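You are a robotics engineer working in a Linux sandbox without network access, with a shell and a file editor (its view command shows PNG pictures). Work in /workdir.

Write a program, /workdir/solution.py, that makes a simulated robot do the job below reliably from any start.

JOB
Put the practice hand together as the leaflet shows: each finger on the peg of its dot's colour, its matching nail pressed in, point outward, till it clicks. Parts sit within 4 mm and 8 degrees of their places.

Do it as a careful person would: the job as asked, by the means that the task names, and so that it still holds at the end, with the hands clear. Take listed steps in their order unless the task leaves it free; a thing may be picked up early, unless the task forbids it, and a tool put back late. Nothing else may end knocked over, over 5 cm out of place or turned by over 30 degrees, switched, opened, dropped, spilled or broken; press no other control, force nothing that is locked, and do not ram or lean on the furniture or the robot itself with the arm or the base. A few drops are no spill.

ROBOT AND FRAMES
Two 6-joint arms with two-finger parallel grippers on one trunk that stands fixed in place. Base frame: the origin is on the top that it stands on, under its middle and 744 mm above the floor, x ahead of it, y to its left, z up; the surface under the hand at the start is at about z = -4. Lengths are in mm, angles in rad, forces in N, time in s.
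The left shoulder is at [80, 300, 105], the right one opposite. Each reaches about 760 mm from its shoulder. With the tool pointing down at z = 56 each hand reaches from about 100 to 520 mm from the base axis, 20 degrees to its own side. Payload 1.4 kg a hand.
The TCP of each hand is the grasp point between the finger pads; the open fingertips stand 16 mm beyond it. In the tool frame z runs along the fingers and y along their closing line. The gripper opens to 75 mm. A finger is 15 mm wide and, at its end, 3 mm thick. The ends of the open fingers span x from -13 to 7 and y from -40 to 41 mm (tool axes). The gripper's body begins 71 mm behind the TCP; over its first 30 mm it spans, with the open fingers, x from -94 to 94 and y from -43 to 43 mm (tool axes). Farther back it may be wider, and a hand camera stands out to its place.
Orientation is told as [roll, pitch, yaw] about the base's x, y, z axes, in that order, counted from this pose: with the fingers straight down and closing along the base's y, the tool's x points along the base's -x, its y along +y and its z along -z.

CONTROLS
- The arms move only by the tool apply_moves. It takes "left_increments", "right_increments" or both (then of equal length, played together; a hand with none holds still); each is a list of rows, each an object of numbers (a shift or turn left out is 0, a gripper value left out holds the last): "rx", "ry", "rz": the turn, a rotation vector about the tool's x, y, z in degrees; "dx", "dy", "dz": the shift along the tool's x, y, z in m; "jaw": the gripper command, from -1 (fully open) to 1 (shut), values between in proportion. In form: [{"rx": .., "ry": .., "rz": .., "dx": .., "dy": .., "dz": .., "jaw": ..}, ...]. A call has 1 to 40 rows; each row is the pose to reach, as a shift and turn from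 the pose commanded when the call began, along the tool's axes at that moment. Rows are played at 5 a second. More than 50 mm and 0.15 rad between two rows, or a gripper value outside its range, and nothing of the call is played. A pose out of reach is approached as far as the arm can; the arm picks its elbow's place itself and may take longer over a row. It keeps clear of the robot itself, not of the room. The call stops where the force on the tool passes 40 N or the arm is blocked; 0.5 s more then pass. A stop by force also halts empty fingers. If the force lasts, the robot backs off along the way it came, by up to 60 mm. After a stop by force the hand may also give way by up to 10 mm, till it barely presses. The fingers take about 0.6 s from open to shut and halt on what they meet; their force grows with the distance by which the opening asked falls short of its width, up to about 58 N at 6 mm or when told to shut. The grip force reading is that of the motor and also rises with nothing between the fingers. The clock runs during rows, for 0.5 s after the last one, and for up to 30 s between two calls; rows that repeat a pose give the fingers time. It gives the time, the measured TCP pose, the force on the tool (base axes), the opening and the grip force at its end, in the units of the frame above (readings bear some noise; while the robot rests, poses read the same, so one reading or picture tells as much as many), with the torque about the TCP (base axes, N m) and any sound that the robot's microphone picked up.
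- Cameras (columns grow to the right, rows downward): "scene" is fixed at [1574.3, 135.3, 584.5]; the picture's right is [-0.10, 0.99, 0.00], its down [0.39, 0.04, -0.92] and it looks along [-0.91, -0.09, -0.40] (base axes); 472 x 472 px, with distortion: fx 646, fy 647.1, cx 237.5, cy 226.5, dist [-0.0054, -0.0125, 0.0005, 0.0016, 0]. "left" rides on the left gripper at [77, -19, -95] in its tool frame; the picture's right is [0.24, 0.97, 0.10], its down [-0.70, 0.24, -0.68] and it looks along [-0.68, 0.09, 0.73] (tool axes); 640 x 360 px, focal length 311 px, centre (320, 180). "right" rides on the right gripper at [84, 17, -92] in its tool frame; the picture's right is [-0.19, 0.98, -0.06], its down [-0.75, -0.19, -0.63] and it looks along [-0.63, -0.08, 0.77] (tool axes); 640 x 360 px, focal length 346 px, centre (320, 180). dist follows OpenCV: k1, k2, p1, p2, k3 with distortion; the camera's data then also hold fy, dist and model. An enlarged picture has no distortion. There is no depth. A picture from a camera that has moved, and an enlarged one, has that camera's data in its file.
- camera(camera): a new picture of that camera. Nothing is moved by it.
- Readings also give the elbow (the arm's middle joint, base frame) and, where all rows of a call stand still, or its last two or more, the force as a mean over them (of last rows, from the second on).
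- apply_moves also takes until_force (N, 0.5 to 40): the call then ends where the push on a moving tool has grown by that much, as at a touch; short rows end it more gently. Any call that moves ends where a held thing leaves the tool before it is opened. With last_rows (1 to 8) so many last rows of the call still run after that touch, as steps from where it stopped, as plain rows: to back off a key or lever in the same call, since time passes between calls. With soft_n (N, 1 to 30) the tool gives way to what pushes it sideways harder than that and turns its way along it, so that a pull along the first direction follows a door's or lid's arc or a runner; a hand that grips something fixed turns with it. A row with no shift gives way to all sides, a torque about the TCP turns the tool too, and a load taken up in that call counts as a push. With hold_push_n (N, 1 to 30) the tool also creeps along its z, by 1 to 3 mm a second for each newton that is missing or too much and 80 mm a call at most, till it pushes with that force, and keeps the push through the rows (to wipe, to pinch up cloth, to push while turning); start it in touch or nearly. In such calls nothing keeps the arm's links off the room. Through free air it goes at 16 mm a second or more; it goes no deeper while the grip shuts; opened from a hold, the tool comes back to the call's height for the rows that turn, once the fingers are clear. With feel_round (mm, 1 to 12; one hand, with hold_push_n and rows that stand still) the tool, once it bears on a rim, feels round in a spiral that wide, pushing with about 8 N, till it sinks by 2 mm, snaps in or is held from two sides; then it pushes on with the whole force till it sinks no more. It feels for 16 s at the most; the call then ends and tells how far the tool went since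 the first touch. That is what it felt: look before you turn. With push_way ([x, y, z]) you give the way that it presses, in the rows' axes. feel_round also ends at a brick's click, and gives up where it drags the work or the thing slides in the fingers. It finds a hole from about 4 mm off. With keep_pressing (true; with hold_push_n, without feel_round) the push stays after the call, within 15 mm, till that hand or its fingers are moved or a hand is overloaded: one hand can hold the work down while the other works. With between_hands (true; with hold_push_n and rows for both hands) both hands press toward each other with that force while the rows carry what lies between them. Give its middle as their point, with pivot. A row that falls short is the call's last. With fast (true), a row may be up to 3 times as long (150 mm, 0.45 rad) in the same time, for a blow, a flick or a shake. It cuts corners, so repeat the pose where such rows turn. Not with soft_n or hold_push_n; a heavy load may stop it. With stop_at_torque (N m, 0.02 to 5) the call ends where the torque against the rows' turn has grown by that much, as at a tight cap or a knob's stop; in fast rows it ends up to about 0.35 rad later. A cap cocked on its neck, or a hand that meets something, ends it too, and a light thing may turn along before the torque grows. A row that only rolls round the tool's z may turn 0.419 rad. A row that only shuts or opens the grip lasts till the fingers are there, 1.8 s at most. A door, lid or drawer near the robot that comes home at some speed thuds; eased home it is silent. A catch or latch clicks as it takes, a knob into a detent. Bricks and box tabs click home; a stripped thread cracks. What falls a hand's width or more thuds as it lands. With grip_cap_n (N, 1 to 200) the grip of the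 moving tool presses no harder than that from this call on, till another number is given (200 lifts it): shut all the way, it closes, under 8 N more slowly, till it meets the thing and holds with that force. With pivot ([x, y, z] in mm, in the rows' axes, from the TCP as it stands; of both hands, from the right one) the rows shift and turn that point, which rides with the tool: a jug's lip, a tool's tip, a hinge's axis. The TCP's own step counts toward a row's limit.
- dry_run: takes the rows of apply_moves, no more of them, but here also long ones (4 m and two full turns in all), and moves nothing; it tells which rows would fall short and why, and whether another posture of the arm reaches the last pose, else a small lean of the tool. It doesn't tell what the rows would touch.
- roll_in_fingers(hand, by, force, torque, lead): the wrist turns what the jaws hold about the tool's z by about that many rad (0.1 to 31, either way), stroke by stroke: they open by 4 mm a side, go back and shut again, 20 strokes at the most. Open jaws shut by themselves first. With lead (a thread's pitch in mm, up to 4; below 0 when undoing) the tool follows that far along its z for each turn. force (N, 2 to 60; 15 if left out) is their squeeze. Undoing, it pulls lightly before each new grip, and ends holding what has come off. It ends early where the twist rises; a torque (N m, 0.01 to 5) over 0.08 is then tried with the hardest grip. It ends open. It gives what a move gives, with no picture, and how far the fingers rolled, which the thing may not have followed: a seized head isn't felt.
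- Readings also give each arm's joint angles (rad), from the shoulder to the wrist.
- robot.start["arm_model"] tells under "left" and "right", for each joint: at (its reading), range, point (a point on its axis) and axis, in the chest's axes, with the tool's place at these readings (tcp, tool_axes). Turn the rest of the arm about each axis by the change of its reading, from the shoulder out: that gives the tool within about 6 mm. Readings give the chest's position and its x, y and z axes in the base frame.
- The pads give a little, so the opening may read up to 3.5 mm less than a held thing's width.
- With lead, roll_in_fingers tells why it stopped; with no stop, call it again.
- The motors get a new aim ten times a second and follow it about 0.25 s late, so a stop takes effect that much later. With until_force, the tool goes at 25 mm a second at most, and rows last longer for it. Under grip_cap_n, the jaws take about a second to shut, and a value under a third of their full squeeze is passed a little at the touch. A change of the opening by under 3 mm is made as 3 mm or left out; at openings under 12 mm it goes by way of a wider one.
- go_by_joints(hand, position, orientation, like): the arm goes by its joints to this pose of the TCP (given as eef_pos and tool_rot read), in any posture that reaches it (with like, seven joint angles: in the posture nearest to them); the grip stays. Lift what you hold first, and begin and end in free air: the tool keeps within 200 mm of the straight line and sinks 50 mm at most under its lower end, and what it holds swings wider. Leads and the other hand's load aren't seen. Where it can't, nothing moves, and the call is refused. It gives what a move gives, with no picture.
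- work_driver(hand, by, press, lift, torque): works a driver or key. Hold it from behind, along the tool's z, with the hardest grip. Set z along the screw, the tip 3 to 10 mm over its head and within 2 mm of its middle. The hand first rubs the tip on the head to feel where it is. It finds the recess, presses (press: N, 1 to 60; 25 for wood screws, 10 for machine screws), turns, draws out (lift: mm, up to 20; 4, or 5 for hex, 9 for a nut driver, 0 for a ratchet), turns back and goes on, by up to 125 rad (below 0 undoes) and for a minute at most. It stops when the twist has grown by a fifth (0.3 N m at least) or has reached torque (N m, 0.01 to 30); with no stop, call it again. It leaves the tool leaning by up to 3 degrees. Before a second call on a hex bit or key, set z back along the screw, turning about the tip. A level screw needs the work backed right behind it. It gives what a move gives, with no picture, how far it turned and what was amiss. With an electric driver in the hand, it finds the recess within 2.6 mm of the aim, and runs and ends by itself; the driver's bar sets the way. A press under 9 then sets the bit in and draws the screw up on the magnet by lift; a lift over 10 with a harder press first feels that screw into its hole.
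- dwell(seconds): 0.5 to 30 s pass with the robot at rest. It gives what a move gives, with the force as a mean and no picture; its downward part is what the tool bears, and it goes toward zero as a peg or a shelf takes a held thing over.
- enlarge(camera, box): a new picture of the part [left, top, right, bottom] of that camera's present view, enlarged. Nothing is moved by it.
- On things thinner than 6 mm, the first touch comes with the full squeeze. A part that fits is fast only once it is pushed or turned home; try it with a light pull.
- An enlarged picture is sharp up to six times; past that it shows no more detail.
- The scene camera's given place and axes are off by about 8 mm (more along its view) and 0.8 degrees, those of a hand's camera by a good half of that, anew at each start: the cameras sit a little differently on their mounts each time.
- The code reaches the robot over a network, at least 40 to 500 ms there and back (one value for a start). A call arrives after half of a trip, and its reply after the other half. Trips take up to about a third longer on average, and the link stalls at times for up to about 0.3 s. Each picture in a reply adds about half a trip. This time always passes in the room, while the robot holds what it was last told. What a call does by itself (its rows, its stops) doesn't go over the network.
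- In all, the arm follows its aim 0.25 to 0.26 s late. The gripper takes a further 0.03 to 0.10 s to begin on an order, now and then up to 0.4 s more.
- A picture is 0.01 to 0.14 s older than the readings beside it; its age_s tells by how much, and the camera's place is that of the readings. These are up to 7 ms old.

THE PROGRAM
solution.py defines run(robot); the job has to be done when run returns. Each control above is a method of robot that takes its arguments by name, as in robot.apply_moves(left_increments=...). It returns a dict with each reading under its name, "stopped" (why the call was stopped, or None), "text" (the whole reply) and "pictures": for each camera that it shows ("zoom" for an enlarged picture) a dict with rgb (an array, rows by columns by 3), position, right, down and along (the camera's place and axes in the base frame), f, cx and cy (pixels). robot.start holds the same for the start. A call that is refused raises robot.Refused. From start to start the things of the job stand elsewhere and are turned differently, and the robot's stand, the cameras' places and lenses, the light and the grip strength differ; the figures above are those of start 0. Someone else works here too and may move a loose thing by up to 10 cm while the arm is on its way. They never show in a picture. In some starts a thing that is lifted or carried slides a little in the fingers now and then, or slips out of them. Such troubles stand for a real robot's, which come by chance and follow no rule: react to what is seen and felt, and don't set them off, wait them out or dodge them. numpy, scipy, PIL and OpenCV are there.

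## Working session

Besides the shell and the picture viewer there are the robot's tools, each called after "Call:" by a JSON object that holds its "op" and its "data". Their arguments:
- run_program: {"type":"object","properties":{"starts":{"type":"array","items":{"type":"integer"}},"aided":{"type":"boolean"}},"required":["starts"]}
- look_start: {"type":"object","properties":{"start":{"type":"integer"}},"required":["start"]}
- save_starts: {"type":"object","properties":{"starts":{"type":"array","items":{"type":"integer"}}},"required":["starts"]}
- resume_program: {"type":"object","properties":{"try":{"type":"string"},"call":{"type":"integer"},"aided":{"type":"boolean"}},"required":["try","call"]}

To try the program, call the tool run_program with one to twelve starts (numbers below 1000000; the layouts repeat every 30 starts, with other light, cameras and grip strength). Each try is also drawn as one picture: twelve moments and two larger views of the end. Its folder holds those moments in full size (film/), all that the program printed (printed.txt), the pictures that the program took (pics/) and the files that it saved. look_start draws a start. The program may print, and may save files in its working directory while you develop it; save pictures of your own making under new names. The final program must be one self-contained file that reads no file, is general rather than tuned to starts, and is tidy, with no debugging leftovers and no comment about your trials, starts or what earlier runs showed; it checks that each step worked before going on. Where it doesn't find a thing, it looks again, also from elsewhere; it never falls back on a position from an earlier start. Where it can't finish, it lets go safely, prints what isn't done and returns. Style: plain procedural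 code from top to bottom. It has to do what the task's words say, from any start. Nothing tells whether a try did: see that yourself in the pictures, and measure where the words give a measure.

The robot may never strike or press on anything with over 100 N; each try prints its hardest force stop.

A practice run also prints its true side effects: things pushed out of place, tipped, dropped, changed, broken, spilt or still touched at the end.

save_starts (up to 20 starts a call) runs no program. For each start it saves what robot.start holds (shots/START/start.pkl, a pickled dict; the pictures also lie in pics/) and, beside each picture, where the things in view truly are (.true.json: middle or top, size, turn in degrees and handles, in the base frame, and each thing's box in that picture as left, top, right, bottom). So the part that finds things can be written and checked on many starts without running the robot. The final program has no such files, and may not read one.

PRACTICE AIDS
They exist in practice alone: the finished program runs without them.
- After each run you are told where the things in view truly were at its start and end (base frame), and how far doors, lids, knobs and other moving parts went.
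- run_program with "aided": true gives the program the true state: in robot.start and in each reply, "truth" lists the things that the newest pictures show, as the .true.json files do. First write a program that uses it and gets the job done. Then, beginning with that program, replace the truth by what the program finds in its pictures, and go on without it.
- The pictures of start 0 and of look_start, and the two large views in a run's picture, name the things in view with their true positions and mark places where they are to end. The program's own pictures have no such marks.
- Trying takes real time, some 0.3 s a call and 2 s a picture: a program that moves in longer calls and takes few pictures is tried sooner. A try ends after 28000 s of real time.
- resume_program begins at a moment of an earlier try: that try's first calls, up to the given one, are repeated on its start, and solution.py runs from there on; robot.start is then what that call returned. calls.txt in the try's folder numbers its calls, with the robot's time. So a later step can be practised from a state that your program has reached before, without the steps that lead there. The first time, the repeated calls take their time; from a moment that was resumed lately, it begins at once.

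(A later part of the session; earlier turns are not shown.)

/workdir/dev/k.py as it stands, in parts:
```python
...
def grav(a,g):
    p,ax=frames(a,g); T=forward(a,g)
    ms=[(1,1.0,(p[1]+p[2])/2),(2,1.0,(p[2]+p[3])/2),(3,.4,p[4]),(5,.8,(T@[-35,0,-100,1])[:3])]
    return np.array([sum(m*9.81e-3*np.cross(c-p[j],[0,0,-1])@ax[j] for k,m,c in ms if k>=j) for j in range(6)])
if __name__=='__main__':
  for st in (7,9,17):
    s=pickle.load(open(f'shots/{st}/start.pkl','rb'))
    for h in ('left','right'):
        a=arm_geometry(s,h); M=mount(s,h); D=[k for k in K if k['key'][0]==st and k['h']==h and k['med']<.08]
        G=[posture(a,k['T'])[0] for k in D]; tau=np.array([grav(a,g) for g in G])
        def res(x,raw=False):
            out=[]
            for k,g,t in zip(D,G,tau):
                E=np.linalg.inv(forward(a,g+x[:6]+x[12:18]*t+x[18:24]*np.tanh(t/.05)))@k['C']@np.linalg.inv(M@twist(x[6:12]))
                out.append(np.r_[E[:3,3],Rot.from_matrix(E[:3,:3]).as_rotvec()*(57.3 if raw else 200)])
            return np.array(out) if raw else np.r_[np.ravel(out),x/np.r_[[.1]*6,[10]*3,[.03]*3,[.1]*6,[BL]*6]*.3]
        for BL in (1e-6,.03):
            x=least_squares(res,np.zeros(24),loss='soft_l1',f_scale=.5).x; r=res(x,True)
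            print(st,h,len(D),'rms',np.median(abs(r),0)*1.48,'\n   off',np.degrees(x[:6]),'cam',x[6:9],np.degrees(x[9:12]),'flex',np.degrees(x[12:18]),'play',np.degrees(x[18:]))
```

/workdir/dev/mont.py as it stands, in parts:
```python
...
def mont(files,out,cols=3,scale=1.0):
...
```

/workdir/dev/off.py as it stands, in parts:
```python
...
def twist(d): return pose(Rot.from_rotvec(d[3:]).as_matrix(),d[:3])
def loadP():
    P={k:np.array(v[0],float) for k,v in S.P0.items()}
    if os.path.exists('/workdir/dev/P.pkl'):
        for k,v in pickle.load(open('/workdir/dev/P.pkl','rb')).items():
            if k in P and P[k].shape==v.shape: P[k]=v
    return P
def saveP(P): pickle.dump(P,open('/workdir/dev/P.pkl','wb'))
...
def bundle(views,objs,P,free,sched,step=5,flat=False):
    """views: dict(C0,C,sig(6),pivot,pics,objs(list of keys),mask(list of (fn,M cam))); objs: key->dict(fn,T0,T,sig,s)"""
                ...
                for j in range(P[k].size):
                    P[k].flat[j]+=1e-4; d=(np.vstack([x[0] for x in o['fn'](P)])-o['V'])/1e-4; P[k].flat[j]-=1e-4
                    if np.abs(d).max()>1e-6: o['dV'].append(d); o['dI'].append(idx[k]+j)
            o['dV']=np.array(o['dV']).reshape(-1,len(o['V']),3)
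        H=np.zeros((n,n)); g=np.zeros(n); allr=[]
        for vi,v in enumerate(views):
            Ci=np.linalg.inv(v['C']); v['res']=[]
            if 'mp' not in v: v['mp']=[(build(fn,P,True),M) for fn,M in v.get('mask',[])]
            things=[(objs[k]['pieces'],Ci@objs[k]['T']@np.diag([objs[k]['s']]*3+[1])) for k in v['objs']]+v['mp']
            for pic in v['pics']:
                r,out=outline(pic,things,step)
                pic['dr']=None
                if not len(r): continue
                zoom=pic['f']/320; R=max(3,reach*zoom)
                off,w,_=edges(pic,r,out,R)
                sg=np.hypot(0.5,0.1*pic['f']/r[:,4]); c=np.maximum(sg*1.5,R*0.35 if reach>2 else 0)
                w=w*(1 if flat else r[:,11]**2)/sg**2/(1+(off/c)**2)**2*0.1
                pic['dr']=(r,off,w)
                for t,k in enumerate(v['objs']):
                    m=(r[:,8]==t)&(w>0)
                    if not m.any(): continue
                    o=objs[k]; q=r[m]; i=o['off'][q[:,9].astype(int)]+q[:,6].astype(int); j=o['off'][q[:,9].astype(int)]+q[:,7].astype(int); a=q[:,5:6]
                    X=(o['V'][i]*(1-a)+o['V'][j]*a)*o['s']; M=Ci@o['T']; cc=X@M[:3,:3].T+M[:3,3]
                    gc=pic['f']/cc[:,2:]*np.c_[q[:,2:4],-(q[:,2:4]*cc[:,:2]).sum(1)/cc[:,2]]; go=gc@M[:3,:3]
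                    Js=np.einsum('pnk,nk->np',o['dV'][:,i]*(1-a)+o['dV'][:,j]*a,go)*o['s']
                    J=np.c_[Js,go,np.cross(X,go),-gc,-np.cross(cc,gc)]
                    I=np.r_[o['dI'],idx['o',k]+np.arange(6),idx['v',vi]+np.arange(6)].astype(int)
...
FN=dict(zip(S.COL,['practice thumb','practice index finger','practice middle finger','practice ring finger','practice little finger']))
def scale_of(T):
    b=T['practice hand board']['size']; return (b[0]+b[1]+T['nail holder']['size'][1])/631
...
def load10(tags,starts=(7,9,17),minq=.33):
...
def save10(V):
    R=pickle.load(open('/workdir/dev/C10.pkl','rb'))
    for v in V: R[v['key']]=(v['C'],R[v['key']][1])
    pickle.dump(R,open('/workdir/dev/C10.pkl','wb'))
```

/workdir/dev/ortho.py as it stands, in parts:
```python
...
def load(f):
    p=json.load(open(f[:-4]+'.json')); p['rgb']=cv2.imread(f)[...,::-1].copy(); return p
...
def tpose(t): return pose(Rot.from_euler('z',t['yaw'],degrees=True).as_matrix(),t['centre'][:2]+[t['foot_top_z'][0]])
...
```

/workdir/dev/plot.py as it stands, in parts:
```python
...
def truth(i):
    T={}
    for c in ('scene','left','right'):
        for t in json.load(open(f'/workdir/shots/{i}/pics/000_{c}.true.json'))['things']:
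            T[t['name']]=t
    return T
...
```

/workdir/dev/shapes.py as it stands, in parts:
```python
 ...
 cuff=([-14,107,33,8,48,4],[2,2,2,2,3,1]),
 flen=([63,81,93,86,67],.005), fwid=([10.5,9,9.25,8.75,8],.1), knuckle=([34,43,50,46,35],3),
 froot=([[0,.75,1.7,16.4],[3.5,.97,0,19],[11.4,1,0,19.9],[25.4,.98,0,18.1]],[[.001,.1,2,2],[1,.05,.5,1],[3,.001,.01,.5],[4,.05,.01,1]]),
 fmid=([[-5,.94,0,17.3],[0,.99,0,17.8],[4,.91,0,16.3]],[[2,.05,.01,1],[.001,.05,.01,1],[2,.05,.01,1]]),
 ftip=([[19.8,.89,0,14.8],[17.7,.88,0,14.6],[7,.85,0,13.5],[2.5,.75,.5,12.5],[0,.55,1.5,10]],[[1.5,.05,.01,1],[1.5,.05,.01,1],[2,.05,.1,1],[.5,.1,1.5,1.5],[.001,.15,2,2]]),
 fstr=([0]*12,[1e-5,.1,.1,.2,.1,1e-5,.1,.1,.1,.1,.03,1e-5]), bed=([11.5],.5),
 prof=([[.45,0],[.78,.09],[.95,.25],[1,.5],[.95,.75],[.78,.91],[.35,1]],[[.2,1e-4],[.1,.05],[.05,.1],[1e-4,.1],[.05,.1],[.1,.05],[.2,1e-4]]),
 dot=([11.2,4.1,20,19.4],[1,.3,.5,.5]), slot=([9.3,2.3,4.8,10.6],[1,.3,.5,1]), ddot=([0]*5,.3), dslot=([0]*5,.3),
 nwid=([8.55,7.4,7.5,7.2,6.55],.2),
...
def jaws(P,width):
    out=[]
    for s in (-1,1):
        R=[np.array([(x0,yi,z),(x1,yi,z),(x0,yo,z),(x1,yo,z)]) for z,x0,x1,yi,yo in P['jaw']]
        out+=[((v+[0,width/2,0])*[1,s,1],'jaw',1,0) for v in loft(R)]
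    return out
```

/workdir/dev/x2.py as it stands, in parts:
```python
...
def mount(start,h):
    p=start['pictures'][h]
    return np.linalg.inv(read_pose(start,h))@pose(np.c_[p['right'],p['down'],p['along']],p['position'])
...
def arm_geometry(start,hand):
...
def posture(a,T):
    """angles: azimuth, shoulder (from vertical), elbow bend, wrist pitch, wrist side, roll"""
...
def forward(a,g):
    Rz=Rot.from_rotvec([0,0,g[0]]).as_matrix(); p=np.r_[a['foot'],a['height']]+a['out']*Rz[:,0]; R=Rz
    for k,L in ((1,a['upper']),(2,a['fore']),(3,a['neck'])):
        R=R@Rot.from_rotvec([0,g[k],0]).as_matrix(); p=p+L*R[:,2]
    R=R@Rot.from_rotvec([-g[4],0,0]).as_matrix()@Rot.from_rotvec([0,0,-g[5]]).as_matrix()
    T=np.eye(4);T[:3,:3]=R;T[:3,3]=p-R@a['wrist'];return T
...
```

```bash
cd /workdir && cat > dev/t.py <<'E'
from k import *
for st in (7,9,17):
    s=pickle.load(open(f'shots/{st}/start.pkl','rb'))
    for h in ('left','right'):
        M=mount(s,h); D=[k for k in K if k['key'][0]==st and k['h']==h]
        Ms=np.array([np.linalg.inv(k['T'])@k['C0'] for k in D]); print(st,h,M[:3,3],Ms[:,:3,3].mean(0),Ms[:,:3,3].std(0))
        if (st,h) in((9,'left'),):
          a=arm_geometry(s,h)
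          for k in D:
            E=k['C']@np.linalg.inv(k['C0']); print(k['tag'][:14].ljust(14),k['n'],'%.2f'%k['med'],np.degrees(posture(a,k['T'])[0]).round(0),(E@k['T'])[:3,3]-k['T'][:3,3],np.degrees(Rot.from_matrix(E[:3,:3]).as_rotvec()))
E
python3 dev/t.py
```

```text
7 left [ 79.06 -17.47 -91.3 ] [ 79.3  -17.64 -91.19] [0.16 0.16 0.18]
7 right [ 78.72  16.98 -95.45] [ 78.65  17.04 -95.27] [0.15 0.17 0.16]
9 left [ 81.76 -17.12 -90.84] [ 81.86 -17.37 -90.59] [0.19 0.16 0.16]
board          712 0.06 [ -58.   30.   63.   86.   -0. -103.] [  2.82  16.01 -11.91] [2.69 4.08 1.37]
board          825 0.05 [-39.  32.  61.  89. -30. -93.] [-0.21  6.   -3.51] [1.3  4.47 1.11]
board          759 0.06 [-51.  31.  61.  81.  -8. -50.] [ 6.08 12.36 -9.07] [2.3  4.4  1.12]
board          757 0.07 [-51.  22.  73.  69.  -0.  -1.] [10.43 14.89 -9.94] [2.22 4.5  0.68]
board          670 0.09 [-61.   2. 103.  47.  21.  34.] [ 14.88  18.96 -14.31] [3.   4.   0.01]
board          742 0.05 [-64.  30.  65.  87.  30.  93.] [13.59 26.4  -8.11] [2.95 3.89 1.34]
board          539 0.07 [-51.  32.  67.  61. -23. -47.] [ 7.5  11.31 -9.9 ] [2.63 4.35 0.6 ]
board          606 0.05 [-62.  28.  71.  60.  22.  46.] [ 16.66  21.54 -12.84] [3.13 4.06 0.33]
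board          617 0.05 [-47.  42.  50.  87. -10.  89.] [ 6.57 19.63 -7.62] [1.93 4.41 1.02]
practice index 754 0.06 [ -20.   11.   95.   78.  -14. -109.] [ -4.22  -4.31 -10.65] [-0.24  4.89  1.39]
practice index 778 0.07 [-13.   7. 101.  66. -24. -75.] [ 1.69 -8.34 -9.81] [-1.65  3.93  0.84]
practice index 591 0.05 [-27.  28.  76.  84.   5. -32.] [  6.86   4.83 -12.35] [0.25 4.66 1.85]
practice index 711 0.05 [-18.  -4. 114.  45.  -0.  -2.] [ 10.01   3.51 -15.49] [-0.69  3.95  0.85]
practice index 644 0.04 [-13.  17.  88.  74.  -0.  28.] [  6.18   7.74 -11.08] [-1.31  4.5   1.13]
practice index 675 0.04 [-24.   3. 105.  64.  24.  73.] [  3.87  18.55 -13.02] [-0.59  4.46  1.05]
practice index 545 0.03 [  5.   6. 108.  67. -20.  85.] [  0.36   0.98 -12.26] [-2.23  4.31  1.1 ]
practice ring  764 0.05 [ -12.  -13.  119.   79.  -15. -109.] [ -2.96  -8.17 -11.45] [-1.88  4.36  1.35]
practice ring  796 0.05 [ -1. -18. 123.  70. -24. -79.] [  4.54 -12.47 -10.45] [-2.35  4.74  0.45]
practice ring  607 0.04 [-22.   6. 106.  77.   5. -29.] [  6.26   2.18 -12.09] [-0.69  4.15  1.23]
practice ring  698 0.04 [ -1.  -5. 114.  71.   0.  25.] [  5.89   3.25 -11.35] [-2.14  3.37  0.54]
practice ring  763 0.05 [-20. -22. 125.  71.  24.  78.] [  1.68  16.   -12.98] [-1.03  4.08  0.35]
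practice ring  527 0.03 [ 28. -14. 127.  73. -19.  70.] [  4.41  -5.91 -11.42] [-3.9   2.48  0.89]
practice littl 808 0.06 [  -0.   25.   76.   84.  -14. -109.] [ -2.16 -11.09 -10.81] [-2.34  4.39  1.21]
practice littl 823 0.09 [  6.  20.  84.  69. -24. -74.] [  4.91 -12.86  -9.61] [-3.42  3.89  0.19]
practice littl 622 0.03 [ 2. 10. 99. 45. -1. -1.] [  9.87   2.18 -15.48] [-2.71  4.46 -0.1 ]
practice littl 617 0.02 [-4. 17. 89. 67. 24. 73.] [ -1.46  13.14 -13.05] [-2.54  4.53  0.71]
practice littl 588 0.03 [ 20.  18.  94.  68. -20.  90.] [ -1.03  -3.89 -13.25] [-3.73  3.46  0.73]
9 right [ 78.6   14.41 -92.22] [ 78.66  14.21 -92.15] [0.16 0.18 0.17]
17 left [ 78.5  -19.27 -94.38] [ 78.6  -19.75 -94.22] [0.14 0.14 0.15]
17 right [ 84.82  12.02 -95.  ] [ 84.91  12.   -95.08] [0.15 0.17 0.15]
```

```bash
cd /workdir && python3 - <<'E'
s=open('dev/k.py').read()
s=s[:s.index("if __name__")]
s+='''if __name__=='__main__':
  for st in (7,9,17):
    s=pickle.load(open(f'shots/{st}/start.pkl','rb'))
    for h in ('left','right'):
        a=arm_geometry(s,h); D=[k for k in K if k['key'][0]==st and k['h']==h and k['med']<.08]
        G=[posture(a,k['T'])[0] for k in D]; tau=np.array([grav(a,g) for g in G])
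        def res(x,raw=False):
            out=[]
            for k,g,t in zip(D,G,tau):
                E=np.linalg.inv(twist(x[24:30])@forward(a,g+x[:6]+x[12:18]*t+x[18:24]*np.tanh(t/.05)+x[30:36]*g))@k['C']@np.linalg.inv(np.linalg.inv(k['T'])@k['C0']@twist(x[6:12]))
                out.append(np.r_[E[:3,3],Rot.from_matrix(E[:3,:3]).as_rotvec()*(57.3 if raw else 200)])
            return np.array(out) if raw else np.r_[np.ravel(out),x/np.r_[[.1]*6,[10]*3,[.03]*3,[FL]*6,[BL]*6,[20]*3,[BR]*3,[GN]*6]*.3]
        for FL,BL,BR,GN in ((1e-6,1e-6,1e-6,1e-6),(.03,1e-6,1e-6,1e-6),(.03,.02,.02,.02)):
            x=least_squares(res,np.zeros(36),method='lm',max_nfev=250).x; r=res(x,True)
            print(st,h,len(D),'rms',np.median(abs(r),0)*1.48,'off',np.degrees(x[:6]),'cam',x[6:9],np.degrees(x[9:12]),'base',x[24:27])
        print('     flex',np.degrees(x[12:18]),'play',np.degrees(x[18:24]),'brot',np.degrees(x[27:30]),'gain%',x[30:]*100)
'''
open('dev/k.py','w').write(s)
E
time python3 dev/k.py
```

```text
7 left 24 rms [0.81 0.76 0.9  0.45 0.49 0.35] off [-0.12 -0.43  1.62 -2.51  0.24 -2.41] cam [-3.84  0.86 -1.84] [-0.19  1.73 -1.8 ] base [-1.89  0.13  2.83]
7 left 24 rms [0.8  0.67 0.93 0.35 0.49 0.39] off [-0.07 -1.42  2.2  -1.19  0.39 -0.95] cam [-0.45  1.94 -2.71] [-0.3   0.59 -0.84] base [-1.68 -0.46 -4.65]
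7 left 24 rms [0.9  0.57 1.14 0.35 0.23 0.26] off [-0.21 -1.08 -0.79 -0.79  0.31 -0.64] cam [ 0.42  0.55 -2.09] [-0.36  0.41 -0.64] base [ -2.96  -0.12 -12.91]
     flex [ 0.    0.34 -0.59  1.74  0.43 -0.08] play [ 0.   -0.04 -0.03  0.02 -0.19 -0.76] brot [-0.12 -1.19  0.05] gain% [-0.92 -1.43  1.56  2.4   0.26 -0.  ]
7 right 34 rms [0.81 0.57 1.51 0.2  0.4  0.15] off [0.17 0.06 0.69 2.27 0.06 2.71] cam [ 3.77 -0.08 -1.46] [ 0.21 -1.12  1.57] base [13.55 -1.39 -0.71]
7 right 34 rms [0.57 0.47 1.19 0.19 0.34 0.16] off [ 0.02 -0.94 -0.02  2.87  0.03  2.43] cam [ 3.04 -1.88  0.28] [ 0.14 -0.8   1.28] base [13.91 -0.1  -1.36]
7 right 34 rms [0.45 0.46 0.31 0.08 0.08 0.13] off [-0.38  0.13  0.04  2.12  0.75  1.91] cam [ 1.63 -2.59  0.54] [ 0.03 -0.39  0.76] base [14.16 -1.59 -5.01]
     flex [ 0.    0.09 -0.16  1.49  0.25 -0.05] play [ 0.    0.01  0.    0.05  0.07 -0.47] brot [-0.26 -1.14  0.22] gain% [ 0.04  0.17  0.58  1.51 -0.54 -0.01]
9 left 25 rms [2.17 0.8  1.55 0.34 0.5  0.32] off [ 0.6  -1.21 -0.64  6.05 -2.2   1.06] cam [ 3.74  0.37 10.28] [-0.02 -0.4   0.51] base [ 20.64   2.23 -15.63]
9 left 25 rms [1.69 0.62 1.93 0.25 0.34 0.19] off [ 0.68 -2.02  1.23  7.2  -2.19  1.62] cam [ 5.07 -0.71 10.96] [-0.08 -0.86  0.95] base [ 20.5    1.76 -19.64]
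9 left 25 rms [1.92 0.74 1.24 0.2  0.23 0.22] off [ 0.87 -0.95  1.65  3.79 -1.86  0.58] cam [ 2.77 -1.38 11.55] [-0.09 -0.11  0.17] base [18.44  1.01 -9.45]
     flex [ 0.    0.09 -0.51  2.3   1.17 -0.04] play [ 0.   -0.04  0.07  0.05 -0.34 -0.34] brot [-0.56 -0.27 -0.28] gain% [-0.2  -0.44 -0.25  2.46 -1.44 -0.08]
9 right 38 rms [0.75 0.62 1.48 0.31 0.49 0.2 ] off [-0.06  0.21  0.52 -0.07  1.07  1.32] cam [10.31 -0.47 -0.73] [ 0.69 -3.02  3.34] base [ 2.7  -4.95  0.2 ]
9 right 38 rms [0.77 0.74 1.1  0.28 0.39 0.19] off [-0.26 -0.52 -1.54  0.47  1.04 -1.58] cam [ 4.02 -2.83  1.31] [ 0.43 -0.85  1.13] base [ 2.26 -3.79  0.25]
9 right 38 rms [0.39 0.41 0.21 0.12 0.11 0.14] off [-0.23  0.07 -0.37  0.96  1.66 -2.09] cam [ 2.81 -3.44  1.82] [ 0.23 -0.57  0.76] base [ 3.23 -5.73 -6.  ]
     flex [ 0.    0.19 -0.2   1.21 -1.22 -0.16] play [ 0.    0.   -0.01  0.01  0.07 -1.45] brot [-0.24 -1.15  0.02] gain% [-0.37 -1.29  0.32  0.64 -1.66 -0.  ]
17 left 36 rms [1.95 0.82 1.68 0.39 0.6  0.33] off [ 0.05 -0.74  0.47 -1.58 -1.81 -2.51] cam [-8.01  0.09  8.34] [-0.32  3.38 -4.22] base [-4.39  5.96 -3.69]
17 left 36 rms [1.85 0.9  1.55 0.31 0.48 0.3 ] off [ 0.04 -1.49  1.85 -0.93 -1.77 -2.56] cam [-8.12  0.22  8.29] [-0.31  3.39 -4.3 ] base [-4.08  5.76 -6.97]
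17 left 36 rms [1.31 1.26 1.38 0.24 0.28 0.38] off [ 0.22 -0.28  2.    0.14 -1.67 -0.97] cam [-4.4  -1.   10.06] [-0.47  2.25 -2.95] base [-2.44  3.92 -5.42]
     flex [ 0.   -0.06 -0.36  1.63 -1.65  0.47] play [ 0.   -0.01  0.08 -0.22 -0.44  4.13] brot [-0.39 -0.67  0.07] gain% [ 0.46  1.21 -0.76 -0.98 -4.27  0.04]
17 right 36 rms [0.74 0.61 0.79 0.18 0.2  0.16] off [ 0.28 -0.09  0.02  0.75 -0.96  0.04] cam [ 2.68  0.32 -4.16] [-0.16  1.19 -2.18] base [ 2.3   1.65 -3.22]
17 right 36 rms [0.42 0.46 0.52 0.16 0.19 0.13] off [ 0.24 -0.79 -0.39  1.15 -0.98  1.19] cam [ 5.3  -1.12 -2.99] [-0.17  0.57 -1.28] base [ 2.81  2.42 -3.16]
17 right 36 rms [0.35 0.38 0.15 0.09 0.08 0.15] off [ 0.21 -0.1  -0.5   0.72 -0.71  1.41] cam [ 5.8  -1.67 -2.53] [-0.25  0.41 -1.06] base [ 3.2   1.6  -3.85]
     flex [ 0.    0.04 -0.    1.07 -0.2  -0.17] play [ 0.   -0.   -0.02 -0.01  0.06 -1.5 ] brot [-0.03 -0.54  0.07] gain% [-0.14  0.33  0.23  0.74 -0.77  0.  ]
real	0m34.349s
user	0m34.485s
sys	0m0.047s
```

```bash
cd /workdir && sed -i "s/for h in ('left','right'):/for h in ('left',):/; s/((1e-6,1e-6,1e-6,1e-6),(.03,1e-6,1e-6,1e-6),(.03,.02,.02,.02))/((.01,.01,.02,.01),)/" dev/k.py && cat >> dev/k.py <<'E'
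        for k,g,x in zip(D,G,r): print('       ',k['tag'][:14].ljust(14),np.degrees(g).round(0),k['T'][:3,:3]@x[:3],x[3:]) if st!=7 else 0
E
python3 dev/k.py
```

```text
7 left 24 rms [0.88 0.51 1.11 0.34 0.23 0.27] off [-0.2  -0.96 -1.16 -0.03  0.29 -0.77] cam [ 0.12  0.48 -1.97] [-0.38  0.49 -0.74] base [ -2.95  -0.11 -13.63]
     flex [ 0.    0.29 -0.52  1.35  0.04 -0.01] play [ 0.   -0.01 -0.01  0.03 -0.18 -0.19] brot [-0.11 -1.19  0.05] gain% [-0.91 -0.82  1.5   1.6  -0.09 -0.01]
9 left 25 rms [1.91 0.74 1.28 0.2  0.21 0.22] off [ 0.88 -0.96  1.37  4.41 -1.86  0.53] cam [ 2.69 -1.33 11.59] [-0.11 -0.08  0.14] base [ 18.46   0.98 -10.43]
     flex [ 0.    0.07 -0.46  1.96  0.66 -0.  ] play [ 0.   -0.01  0.01  0.07 -0.32 -0.09] brot [-0.55 -0.27 -0.28] gain% [-0.19 -0.15 -0.29  1.92 -1.76 -0.08]
        board          [ -58.   30.   63.   86.   -0. -103.] [ 1.58 -0.35  1.07] [ 0.06 -0.19 -0.15]
        board          [-39.  32.  61.  89. -30. -93.] [1.62 0.61 1.6 ] [-0.16  0.09  0.16]
        board          [-51.  31.  61.  81.  -8. -50.] [0.85 1.65 1.04] [ 0.05  0.15 -0.14]
        board          [-51.  22.  73.  69.  -0.  -1.] [-1.25  1.12  0.96] [ 0.03  0.24 -0.05]
        board          [-64.  30.  65.  87.  30.  93.] [-2.01 -2.58 -0.25] [-0.32  0.09 -0.05]
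        board          [-51.  32.  67.  61. -23. -47.] [ 1.06  3.04 -0.45] [-0.04  0.24 -0.03]
        board          [-62.  28.  71.  60.  22.  46.] [-2.65 -0.13 -1.07] [-0.09  0.33  0.13]
        board          [-47.  42.  50.  87. -10.  89.] [-0.37 -2.44  1.67] [ 0.08 -0.13  0.03]
        practice index [ -20.   11.   95.   78.  -14. -109.] [-0.65 -1.3  -0.33] [ 0.52  0.27 -0.26]
        practice index [-13.   7. 101.  66. -24. -75.] [-0.74 -2.08 -0.34] [-0.67 -0.38  0.4 ]
        practice index [-27.  28.  76.  84.   5. -32.] [ 0.41 -0.76 -1.67] [ 0.24  0.53 -0.52]
        practice index [-18.  -4. 114.  45.  -0.  -2.] [ 0.36 -1.18 -0.87] [-0.65 -0.63 -0.37]
        practice index [-13.  17.  88.  74.  -0.  28.] [ 0.82  0.4  -0.86] [-0.2   0.04 -0.13]
        practice index [-24.   3. 105.  64.  24.  73.] [ 0.91  2.01 -0.71] [ 0.   -0.07 -0.34]
        practice index [  5.   6. 108.  67. -20.  85.] [-0.27 -0.24 -0.09] [-0.24 -0.29 -0.28]
        practice ring  [ -12.  -13.  119.   79.  -15. -109.] [-0.56 -0.42 -0.06] [-0.13 -0.35 -0.03]
        practice ring  [ -1. -18. 123.  70. -24. -79.] [ 0.67 -1.34  0.18] [0.65 0.02 0.21]
        practice ring  [-22.   6. 106.  77.   5. -29.] [-0.78 -0.76 -0.11] [0.15 0.08 0.12]
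        practice ring  [ -1.  -5. 114.  71.   0.  25.] [0.18 0.35 0.29] [-0.06 -0.54  0.46]
        practice ring  [-20. -22. 125.  71.  24.  78.] [0.77 1.84 0.19] [ 0.45 -0.14  0.3 ]
        practice ring  [ 28. -14. 127.  73. -19.  70.] [0.05 0.05 0.69] [0.03 0.1  0.18]
        practice littl [  -0.   25.   76.   84.  -14. -109.] [-0.53 -0.89 -0.4 ] [-0.01  0.1   0.05]
        practice littl [ 2. 10. 99. 45. -1. -1.] [ 1.19  0.85 -0.02] [0.26 0.02 0.22]
        practice littl [-4. 17. 89. 67. 24. 73.] [ 0.35  2.81 -0.31] [ 0.05  0.31 -0.02]
        practice littl [ 20.  18.  94.  68. -20.  90.] [-1.06 -0.07 -0.07] [0.03 0.13 0.15]
17 left 36 rms [1.34 1.21 1.4  0.24 0.27 0.38] off [ 0.2  -0.36  1.98  0.23 -1.67 -0.97] cam [-4.41 -0.94  9.92] [-0.43  2.26 -2.95] base [-2.49  3.98 -5.62]
     flex [ 0.   -0.04 -0.35  1.51 -0.83  0.09] play [ 0.   -0.    0.02 -0.21 -0.44  1.7 ] brot [-0.39 -0.67  0.07] gain% [ 0.43  1.02 -0.75 -1.06 -3.57  0.01]
        board          [ -56.   31.   61.   87.   -0. -102.] [ 0.66 -0.36  0.49] [ 0.16  0.05 -0.6 ]
        board          [-38.  33.  58.  88. -30. -90.] [1.63 0.84 1.22] [ 0.01  0.39 -0.17]
        board          [-39.   1. 106.  36. -18. -23.] [-0.22  1.17  1.31] [-0.34  0.12  0.38]
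        board          [-46.  25.  68.  71.  -1.  -2.] [-0.83  0.43  0.65] [-0.17  0.52 -0.31]
        board          [-54.   6.  98.  46.  20.  31.] [-2.13 -1.44 -0.05] [-0.08  0.3  -0.19]
        board          [-45.  30.  62.  80.   8.  47.] [-2.61 -1.74  0.81] [-0.24  0.55 -0.17]
        board          [-58.  28.  66.  85.  30.  89.] [-2.21 -2.4  -0.78] [-0.56  0.32 -0.34]
        board          [-41.  26.  69.  84.   0. 103.] [-0.04 -2.16  1.39] [ 0.03 -0.17 -0.19]
        board          [-71.  26.  76.  79.  10. -84.] [3.42 2.23 7.92] [ 2.3  -0.19  0.63]
        board          [-50.  15.  90.  55. -23. -47.] [0.39 0.91 0.15] [-0.09  0.46  0.04]
        board          [-55.  39.  54.  87.  -0.  -2.] [-0.84 -0.27  0.42] [-0.07  0.48 -0.49]
        board          [-41.  21.  84.  76. -10.  84.] [-0.05 -1.37  1.84] [ 0.   -0.   -0.27]
        practice thumb [  21.  -24.  126.   81.  -14. -104.] [-0.89 -0.46  1.09] [-0.63 -0.04  0.32]
        practice thumb [ 36. -27. 128.  73. -24. -77.] [-0.05 -0.41  1.16] [-0.05 -0.68  0.22]
        practice thumb [ 30. -31. 118.  87.  -3. -10.] [ 1.3   2.7  -3.42] [-0.01 -0.13  0.15]
        practice thumb [ 31. -31. 118.  87.  -3. -10.] [ 1.39  2.55 -3.32] [ 0.12 -0.11  0.31]
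        practice index [ -11.   -7.  114.   77.  -14. -106.] [-0.57 -1.29  0.42] [-0.26 -0.04  0.11]
        practice index [ -1. -10. 117.  66. -24. -75.] [-0.86 -1.86  0.66] [ 0.24 -0.17  0.16]
        practice index [-17.  13.  97.  79.   5. -29.] [-0.02 -2.2  -1.59] [-0.    0.01 -0.25]
        practice index [  3.   2. 107.  71.   0.  25.] [ 0.82  0.5  -0.35] [-0.33  0.36  0.21]
        practice index [-11. -16. 122.  67.  23.  72.] [-1.7  -0.53  0.23] [-0.33 -1.2   0.29]
        practice index [ 30.  -9. 123.  71. -19.  72.] [-0.37  0.78  0.59] [0.29 0.12 0.41]
        practice middl [ -36.   -2.  109.   76.  -15. -106.] [-0.96 -0.37 -0.71] [-0.15  0.28  0.07]
        practice middl [-42.  17.  91.  80.   5. -30.] [-1.19 -1.13 -2.18] [ 0.36 -0.53 -0.07]
        practice middl [-29. -16. 123.  48.  -1.  -3.] [ 0.78 -0.27 -0.8 ] [ 0.46 -0.21  0.24]
        practice middl [-23.   7. 101.  72.  -0.  25.] [ 0.5   0.25 -1.43] [-0.25  0.14  0.31]
        practice middl [-35. -11. 118.  65.  23.  72.] [-1.01  0.67 -0.82] [-0.7  -0.23  0.67]
        practice middl [  1.  -5. 120.  70. -19.  76.] [0.07 0.71 0.07] [0.09 0.11 0.46]
        practice ring  [-10.  30.  69.  73. -24. -71.] [ 0.87  0.85 -0.74] [ 0.05  0.1  -0.36]
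        practice ring  [-15.  25.  77.  69.  24.  70.] [ 0.11  1.75 -1.25] [ 0.06 -0.15 -0.49]
        practice ring  [  5.  25.  84.  70. -20.  91.] [ 0.19 -0.41  0.13] [-0.08 -0.6  -0.13]
        practice littl [  -2.   27.   73.   84.  -15. -108.] [ 0.69 -0.28 -0.76] [-0.    0.09 -0.41]
        practice littl [  4.  24.  79.  69. -24. -72.] [ 0.84 -1.67 -0.81] [-0.16 -0.02 -0.09]
        practice littl [ 3. 14. 94. 47. -1. -2.] [ 2.73  1.39 -0.49] [-0.25 -0.32 -0.1 ]
        practice littl [-1. 18. 87. 66. 23. 70.] [-0.09  2.5  -0.57] [ 0.14  0.33 -0.43]
        practice littl [ 21.  19.  92.  69. -20.  89.] [-0.25  0.36 -0.82] [0.41 0.06 0.08]
```

```bash
cd /workdir && python3 - <<'E'
s=open('dev/k.py').read()
s=s[:s.index("if __name__")]
s+='''if __name__=='__main__':
  for st in (7,9,17):
    s=pickle.load(open(f'shots/{st}/start.pkl','rb')); TR=truth(st)
    print(scale_of(TR),[np.round(TR[n]['size'][1]/L,3) for n,L in zip(FN.values(),(63,81,93,86,67))],TR['red false nail']['size'])
    for h in ('left','right'):
        a=arm_geometry(s,h); D=[k for k in K if k['key'][0]==st and k['h']==h and k['med']<.08 and k['n']>400]
        G=[posture(a,k['T'])[0] for k in D]; tau=np.array([grav(a,g) for g in G])
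        for k in D:
            k['c']=0 if k['tag']=='board' else 1 if 'nail' in k['tag'] else 2
            k['o']=tpose(TR[['practice hand board','nail holder',k['tag']][k['c']]])[:3,3]
        def res(x,raw=False):
            out=[]
            for k,g,t in zip(D,G,tau):
                C=k['C'].copy(); C[:3,3]+=(C[:3,3]-k['o'])*x[36+k['c']]
                E=np.linalg.inv(twist(x[24:30])@forward(a,g+x[:6]+x[12:18]*t+x[18:24]*np.tanh(t/.05)+x[30:36]*g))@C@np.linalg.inv(np.linalg.inv(k['T'])@k['C0']@twist(x[6:12]))
                out.append(np.r_[E[:3,3],Rot.from_matrix(E[:3,:3]).as_rotvec()*(57.3 if raw else 100)])
            return np.array(out) if raw else np.r_[np.arcsinh(np.ravel(out)),x/np.r_[[.1]*6,[10]*3,[.01]*3,[FL]*6,[BL]*6,[20]*3,[BR]*3,[GN]*6,[.1]*3]*.3]
        for FL,BL,BR,GN in ((.01,1e-6,.02,1e-6),):
            x=least_squares(res,np.zeros(39),method='lm',max_nfev=400).x; r=res(x,True)
            print(st,h,len(D),'rms',np.median(abs(r),0)*1.48,'off',np.degrees(x[:6]),'cam',x[6:9],np.degrees(x[9:12]),'base',x[24:27])
        print('     flex',np.degrees(x[12:18]),'brot',np.degrees(x[27:30]),'scale%',x[36:]*100)
'''
open('dev/k.py','w').write(s)
E
time python3 dev/k.py
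```

```text
1.05229793977813 [np.float64(1.048), np.float64(1.049), np.float64(1.054), np.float64(1.047), np.float64(1.045)] [18.0, 31.0, 10.0]
7 left 24 rms [0.55 0.53 0.62 0.28 0.22 0.32] off [-0.02  0.56  0.68 -0.97  0.07 -0.13] cam [ 1.72  1.33 -7.08] [-0.44 -0.04 -0.23] base [-1.13 -0.28 -5.16]
     flex [ 0.    0.05 -0.14  0.35 -0.39  0.  ] brot [ 0.16 -1.36  0.02] scale% [-0.27  0.    4.09]
7 right 27 rms [0.42 0.37 0.3  0.11 0.08 0.16] off [-0.29  0.23  0.81  3.14  0.74  1.07] cam [-0.13 -1.95 -0.23] [0.01 0.11 0.17] base [14.45 -1.84 -5.47]
     flex [ 0.    0.06 -0.18  0.95  1.    0.  ] brot [-0.27 -1.08  0.23] scale% [0.16 0.22 0.  ]
1.0554675118858954 [np.float64(1.048), np.float64(1.049), np.float64(1.054), np.float64(1.058), np.float64(1.06)] [18.0, 31.0, 10.0]
9 left 25 rms [0.32 0.56 0.24 0.25 0.09 0.23] off [ 1.03 -1.08 -0.81  5.47 -2.18  0.22] cam [ 2.11 -1.33  8.62] [-0.06  0.07 -0.03] base [18.88  1.83 -8.34]
     flex [0.   0.13 0.09 0.68 0.7  0.01] brot [-0.21 -0.48 -0.28] scale% [-0.01  0.    4.41]
9 right 28 rms [0.43 0.38 0.19 0.12 0.12 0.13] off [-0.38  0.42 -0.09  0.99  1.68 -2.94] cam [ 0.98 -3.07  1.52] [0.25 0.02 0.1 ] base [ 3.9  -5.24 -5.06]
     flex [ 0.    0.06 -0.06  0.83  0.81 -0.  ] brot [-0.3  -1.07  0.03] scale% [-0.09  0.04  0.  ]
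0.9698890649762282 [np.float64(0.968), np.float64(0.963), np.float64(0.968), np.float64(0.965), np.float64(0.97)] [17.0, 29.0, 9.0]
17 left 34 rms [0.47 0.54 0.36 0.14 0.36 0.33] off [ 0.26  0.26 -0.36 -1.54 -2.18  2.62] cam [3.08 0.73 5.53] [-0.02  0.13  0.01] base [-4.87  5.46 -2.11]
     flex [0.   0.06 0.06 0.43 0.93 0.02] brot [ 0.01 -1.05  0.11] scale% [0.71 0.   5.14]
17 right 34 rms [0.44 0.31 0.18 0.12 0.09 0.15] off [ 0.14 -0.29 -0.06  1.32 -0.69  2.43] cam [ 8.04 -1.36 -3.21] [-0.14 -0.17 -0.29] base [ 3.44  1.88 -4.78]
     flex [ 0.    0.05 -0.05  0.74  0.85 -0.  ] brot [-0.05 -0.53  0.07] scale% [ 0.09 -0.    0.  ]
real	0m11.591s
user	0m11.743s
sys	0m0.048s
```

```bash
cd /workdir && python3 - <<'E'
s=open('dev/shapes.py').read()
s=s.replace("flen=([63,81,93,86,67],.005)","flen=([65.5,83.5,95.5,88.5,69.5],[2,.005,2,2,2])").replace("fwid=([10.5,9,9.25,8.75,8],.1)","fwid=([11,9.5,9.75,9.3,8.4],.5)").replace("ddot=([0]*5,.3), dslot=([0]*5,.3)","ddot=([0]*5,1e-4), dslot=([0]*5,1e-4)").replace("[1e-5,.1,.1,.2,.1,1e-5,.1,.1,.1,.1,.03,1e-5]","1e-6")
s=s.replace("[[0,.75,1.7,16.4],[3.5,.97,0,19],[11.4,1,0,19.9],[25.4,.98,0,18.1]]","[[0,.75,2,17],[3.5,.95,0,19.7],[11.5,1,0,20.7],[25.7,.95,0,19]]").replace("dot=([11.2,4.1,20,19.4]","dot=([11.5,4.2,20.9,20.2]").replace("slot=([9.3,2.3,4.8,10.6]","slot=([10.3,2.3,4.8,11.1]").replace("bed=([11.5]","bed=([12]")
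open('dev/shapes.py','w').write(s)
E
cat > dev/t.py <<'E'
from off import *
P=loadP(); k=83.5/81
V,O=load10(['finger','thumb'],minq=.5)
for v in V: v['objs']=[k for k in v['objs'] if FN.get(k[1])==v['e']['tag']]
if P['flen'][1]<82:
    for n in ('flen','fwid','knuckle','bed','dot','slot'): P[n]*=k
    for n in ('froot','fmid','ftip'): P[n][:,[0,2,3]]*=k
    for v in V: o=O[v['objs'][0]]['T'][:3,3]; v['C'][:3,3]=o+(v['C'][:3,3]-o)*1.045
O={k:o for k,o in O.items() if k[1] in FN}
for k,o in O.items(): o['sig']=[.5,.5,.15,.003,.003,.008]
fr=['flen','fwid','knuckle','froot','fmid','ftip','fstr','bed','prof','dot','slot','ddot','dslot']
bundle(V,O,P,[],[4,3,2])
sd=bundle(V,O,P,fr,[3,3,2,2,2,1.5,1,1,1,1],flat=True)
for k in fr: print(k,P[k].round(3).tolist(),sd[k].max().round(2))
saveP(P); save10(V)
V,O=load10(['nail','board','finger','thumb'],minq=.4)
for k,o in O.items():
    o['sig']=[.3,3 if k[1] in FN else .3,.1,1e-3,1e-3,.005]
bundle(V,O,P,[],[4,3,2,2,1,1])
for k,o in O.items(): D=np.linalg.inv(o['T0'])@o['T']; print(k,D[:3,3],np.degrees(Rot.from_matrix(D[:3,:3]).as_rotvec()))
save10(V)
pickle.dump([dict(key=v['key'],h=v['h'],tag=v['e']['tag'],C=v['C'],C0=v['C0'],T=v['T'],r={k:x for k,x in v['e']['r'].items() if k!='truth'},cmd=v['e']['cmd'],n=len(v['res']),med=np.median(abs(v['res']))) for v in V],open('dev/K10.pkl','wb'))
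E
time python3 dev/t.py; python3 dev/k.py
```

```text
reach 2 n 39211 med mm 0.034 p90 0.147
reach 1 n 38901 med mm 0.027 p90 0.126
flen [65.538, 83.5, 95.48, 88.479, 69.49] 0.22
fwid [11.223, 9.603, 9.822, 9.39, 8.539] 0.04
knuckle [35.744, 45.136, 51.114, 47.588, 37.802] 0.16
froot [[0.0, 0.732, 2.124, 16.877], [3.531, 0.944, 0.023, 19.717], [11.541, 1.0, -0.0, 20.725], [26.132, 0.943, 0.0, 18.913]] 0.2
fmid [[-4.943, 0.915, 0.0, 18.007], [0.0, 0.963, 0.0, 18.595], [4.251, 0.886, 0.0, 17.005]] 0.15
ftip [[21.309, 0.867, 0.0, 15.447], [18.933, 0.847, -0.0, 12.123], [4.957, 0.81, 0.004, 12.094], [1.503, 0.64, 1.066, 11.08], [0.0, 0.378, 3.083, 9.057]] 0.16
fstr [-0.0, -0.0, -0.0, -0.0, -0.0, -0.0, 0.0, 0.0, 0.0, -0.0, -0.0, -0.0] 0.0
bed [11.915] 0.16
prof [[0.452, 0.0], [0.787, 0.1], [0.956, 0.248], [1.0, 0.555], [0.943, 0.768], [0.785, 0.902], [0.427, 1.0]] 0.04
dot [11.516, 4.184, 20.884, 20.253] 0.13
slot [10.486, 2.34, 4.84, 11.094] 0.1
ddot [-0.0, -0.0, 0.0, 0.0, -0.0] 0.0
dslot [0.0, 0.0, 0.0, -0.0, -0.0] 0.0
reach 1 n 149316 med mm 0.051 p90 0.434
(7, 'board') [-0.21 -0.11  0.01] [ 0.02  0.01 -0.34]
(7, 'holder') [ 0.06 -0.26  0.01] [0.02 0.03 0.03]
(7, 'red') [ 0.01  0.44 -0.02] [ 0.01  0.01 -0.26]
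(7, 'yellow') [0.05 0.06 0.  ] [ 0.01  0.   -0.21]
(7, 'teal') [-0.08 -0.03 -0.02] [ 0.   -0.    0.04]
(7, 'blue') [-0.12  0.7  -0.02] [ 0.02 -0.   -0.01]
(7, 'purple') [0.66 0.19 0.02] [0.01 0.   0.14]
(9, 'board') [0.23 0.25 0.01] [-0.   -0.02  0.39]
(9, 'holder') [ 0.32 -0.08  0.02] [ 0.02  0.02 -0.14]
(9, 'red') [0.09 0.14 0.01] [ 0.  0. -0.]
(9, 'yellow') [ 0.31 -0.08 -0.  ] [0.02 0.01 0.13]
(9, 'teal') [-0.06  0.37  0.  ] [ 0.   -0.   -0.02]
(9, 'blue') [ 0.11 -0.06  0.01] [0.01 0.01 0.09]
(9, 'purple') [0.18 0.81 0.01] [ 0.02 -0.   -0.01]
(17, 'board') [-0.06  0.32 -0.  ] [-0.01 -0.01  0.2 ]
(17, 'holder') [ 0.59 -0.37 -0.01] [-0.    0.01 -0.32]
(17, 'red') [-0.02 -0.07  0.01] [0.   0.01 0.21]
(17, 'yellow') [-0.41 -0.13  0.01] [ 0.01 -0.    0.3 ]
(17, 'teal') [ 0.1  -0.12  0.  ] [-0.    0.    0.41]
(17, 'blue') [ 0.12  0.05 -0.01] [ 0.   -0.   -0.22]
(17, 'purple') [-0.05 -0.2   0.  ] [ 0.   -0.   -0.23]
1.05229793977813 [np.float64(1.048), np.float64(1.049), np.float64(1.054), np.float64(1.047), np.float64(1.045)] [18.0, 31.0, 10.0]
7 left 28 rms [0.42 0.36 0.3  0.13 0.11 0.11] off [ 0.    0.69  0.24 -1.41  0.18 -0.09] cam [ 1.64 -0.62 -0.57] [-0.19 -0.08 -0.11] base [-1.45 -0.53 -2.02]
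     flex [0.   0.05 0.04 0.35 0.47 0.  ] brot [-0.01 -1.51  0.02] scale% [-2.31  0.   -3.8 ]
7 right 27 rms [0.46 0.49 0.29 0.08 0.09 0.14] off [-0.32  0.13  0.85  3.27  0.73  1.03] cam [-0.2  -1.78 -0.3 ] [0.01 0.11 0.16] base [14.24 -1.89 -6.52]
     flex [ 0.    0.06 -0.22  0.99  0.92  0.  ] brot [-0.25 -1.06  0.22] scale% [0.11 0.08 0.  ]
1.0554675118858954 [np.float64(1.048), np.float64(1.049), np.float64(1.054), np.float64(1.058), np.float64(1.06)] [18.0, 31.0, 10.0]
9 left 26 rms [0.43 0.43 0.2  0.11 0.09 0.13] off [ 1.12 -0.66 -0.22  5.31 -2.35  0.19] cam [ 2.14 -1.63  8.92] [ 0.01  0.01 -0.  ] base [18.96  2.27 -7.73]
     flex [ 0.    0.07 -0.04  0.89  0.97  0.01] brot [-0.06 -0.56 -0.27] scale% [0.07 0.   0.13]
9 right 30 rms [0.36 0.39 0.21 0.12 0.12 0.13] off [-0.46  0.43 -0.17  0.98  1.69 -2.95] cam [ 0.97 -3.13  1.52] [0.23 0.02 0.09] base [ 3.74 -5.01 -4.93]
     flex [ 0.    0.06 -0.05  0.8   0.82  0.  ] brot [-0.28 -1.05  0.03] scale% [-0.09  0.02  0.  ]
0.9698890649762282 [np.float64(0.968), np.float64(0.963), np.float64(0.968), np.float64(0.965), np.float64(0.97)] [17.0, 29.0, 9.0]
17 left 34 rms [0.36 0.46 0.21 0.08 0.06 0.14] off [ 0.34  0.26 -0.39 -1.47 -2.22  2.79] cam [3.2  1.43 5.92] [0.29 0.15 0.04] base [-5.8   5.48 -3.72]
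     flex [0.   0.05 0.02 0.48 0.75 0.01] brot [ 0.2  -0.98  0.13] scale% [0.3  0.   0.56]
17 right 35 rms [0.38 0.32 0.19 0.11 0.09 0.17] off [ 0.24 -0.34  0.07  1.3  -0.69  2.39] cam [ 7.96 -1.34 -3.03] [-0.16 -0.17 -0.29] base [ 3.8   1.45 -4.69]
     flex [ 0.    0.06 -0.06  0.72  0.9  -0.  ] brot [-0.02 -0.55  0.08] scale% [-0.08 -0.16  0.  ]
real	0m50.229s
user	1m2.702s
sys	0m0.491s
```

```bash
cd /workdir && cat > dev/t.py <<'E'
from off import *
import io,contextlib
P=loadP()
V,O=load10(['board'],minq=.5)
O={k:o for k,o in O.items() if k[1]=='board'}
for v in V: v['objs']=[k for k in v['objs'] if k in O]
for st in (7,9,17):
  for h in ('left','right'):
    W=[v for v in V if v['key'][0]==st and v['h']==h]; out=[]; last=1
    for k in (1,1.005,1.01,1.02,1,.995,.99,.98):
        for v in W:
            for p in v['pics']: p['f']*=k/last
        last=k
        with contextlib.redirect_stdout(io.StringIO()): bundle(W,O,P,[],[8,4,2,1,1])
        out.append(np.mean(np.minimum(np.abs(np.concatenate([v['res'] for v in W])),.3))*1000)
    print(st,h,W[0]['pics'][0]['f']/last,[k for k in W[0]['pics'][0] if k in('dist','fy','model')],np.array(out).round(0))
E
time python3 dev/t.py
```

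```text
7 left 333.59999999999997 [] [115. 119. 126. 140. 115. 114. 117. 127.]
7 right 295.70000000000005 [] [ 86.  91. 100. 116.  86.  90. 101. 117.]
9 left 304.5999999999999 [] [ 90. 101. 112. 131.  90.  92. 105. 129.]
9 right 346.3999999999999 [] [ 78.  83.  91. 107.  78.  81.  89. 107.]
17 left 306.30000000000007 [] [ 94.  99. 107. 123.  94.  95. 101. 116.]
17 right 291.7 [] [ 89.  93. 103. 120.  89.  94. 104. 122.]
real	0m36.083s
user	0m34.516s
sys	0m1.764s
```

```bash
cd /workdir && python3 - <<'E'
s=open('dev/off.py').read()
s=s.replace("""            things=[(objs[k]['pieces'],Ci@objs[k]['T']@np.diag([objs[k]['s']]*3+[1])) for k in v['objs']]+v['mp']
            for pic in v['pics']:
""","""            for pic in v['pics']:
                keys=pic.get('objs',v['objs'])
                things=[(objs[k]['pieces'],Ci@objs[k]['T']@np.diag([objs[k]['s']]*3+[1])) for k in keys]+v['mp']
""").replace("for t,k in enumerate(v['objs']):","for t,k in enumerate(keys):")
open('dev/off.py','w').write(s)
s=open('dev/shapes.py').read()
a=s.index(" jaw=("); b=s.index("\n)\n")
s=s[:a]+""" jaw=([[16,-7,2,0,-7,2,1.5],[14.5,-8,3,0,-8,3,2.6],[0,-18,7,.5,-15,5,6],[-30,-42,14,2,-30,10,20],[-52,-60,18,3,-40,14,28],[-72,-75,-20,3,-75,-20,28]],
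   [[.01,3,3,.3,3,3,1],[1,3,3,.3,3,3,1],[6,6,6,1,6,6,3],[8,15,10,2,15,10,6],[8,15,10,2,15,10,8],[3,15,10,3,15,10,8]]),"""+s[b:]
s=s.replace("R=[np.array([(x0,yi,z),(x1,yi,z),(x0,yo,z),(x1,yo,z)]) for z,x0,x1,yi,yo in P['jaw']]","R=[np.array([(x0,yi,z),(x1,yi,z),(x2,yo,z),(x3,yo,z)]) for z,x0,x1,yi,x2,x3,yo in P['jaw']]")
open('dev/shapes.py','w').write(s)
E
cat > dev/t.py <<'E'
from off import *
P=loadP()
ims=[]
for f in ('runs/006_start4/log.pkl',):
    L=pickle.load(open(f,'rb'))
    print([(e['tag'],e['h'],len(e['pics'])) for e in L])
    ims+=[e['pics'][0]['rgb'][...,::-1] for e in L]
mont(ims[:12],'pics/m.png',3,.66)
E
time python3 dev/t.py
```

```text
[('f', 'left', 2), ('f', 'left', 2), ('f', 'left', 2), ('f', 'left', 2), ('n', 'right', 2), ('n', 'right', 2), ('n', 'right', 2), ('n', 'right', 3), ('u', 'left', 2), ('u', 'right', 3), ('u', 'right', 3), ('u', 'left', 2)]
real	0m0.429s
user	0m0.602s
sys	0m0.032s
```

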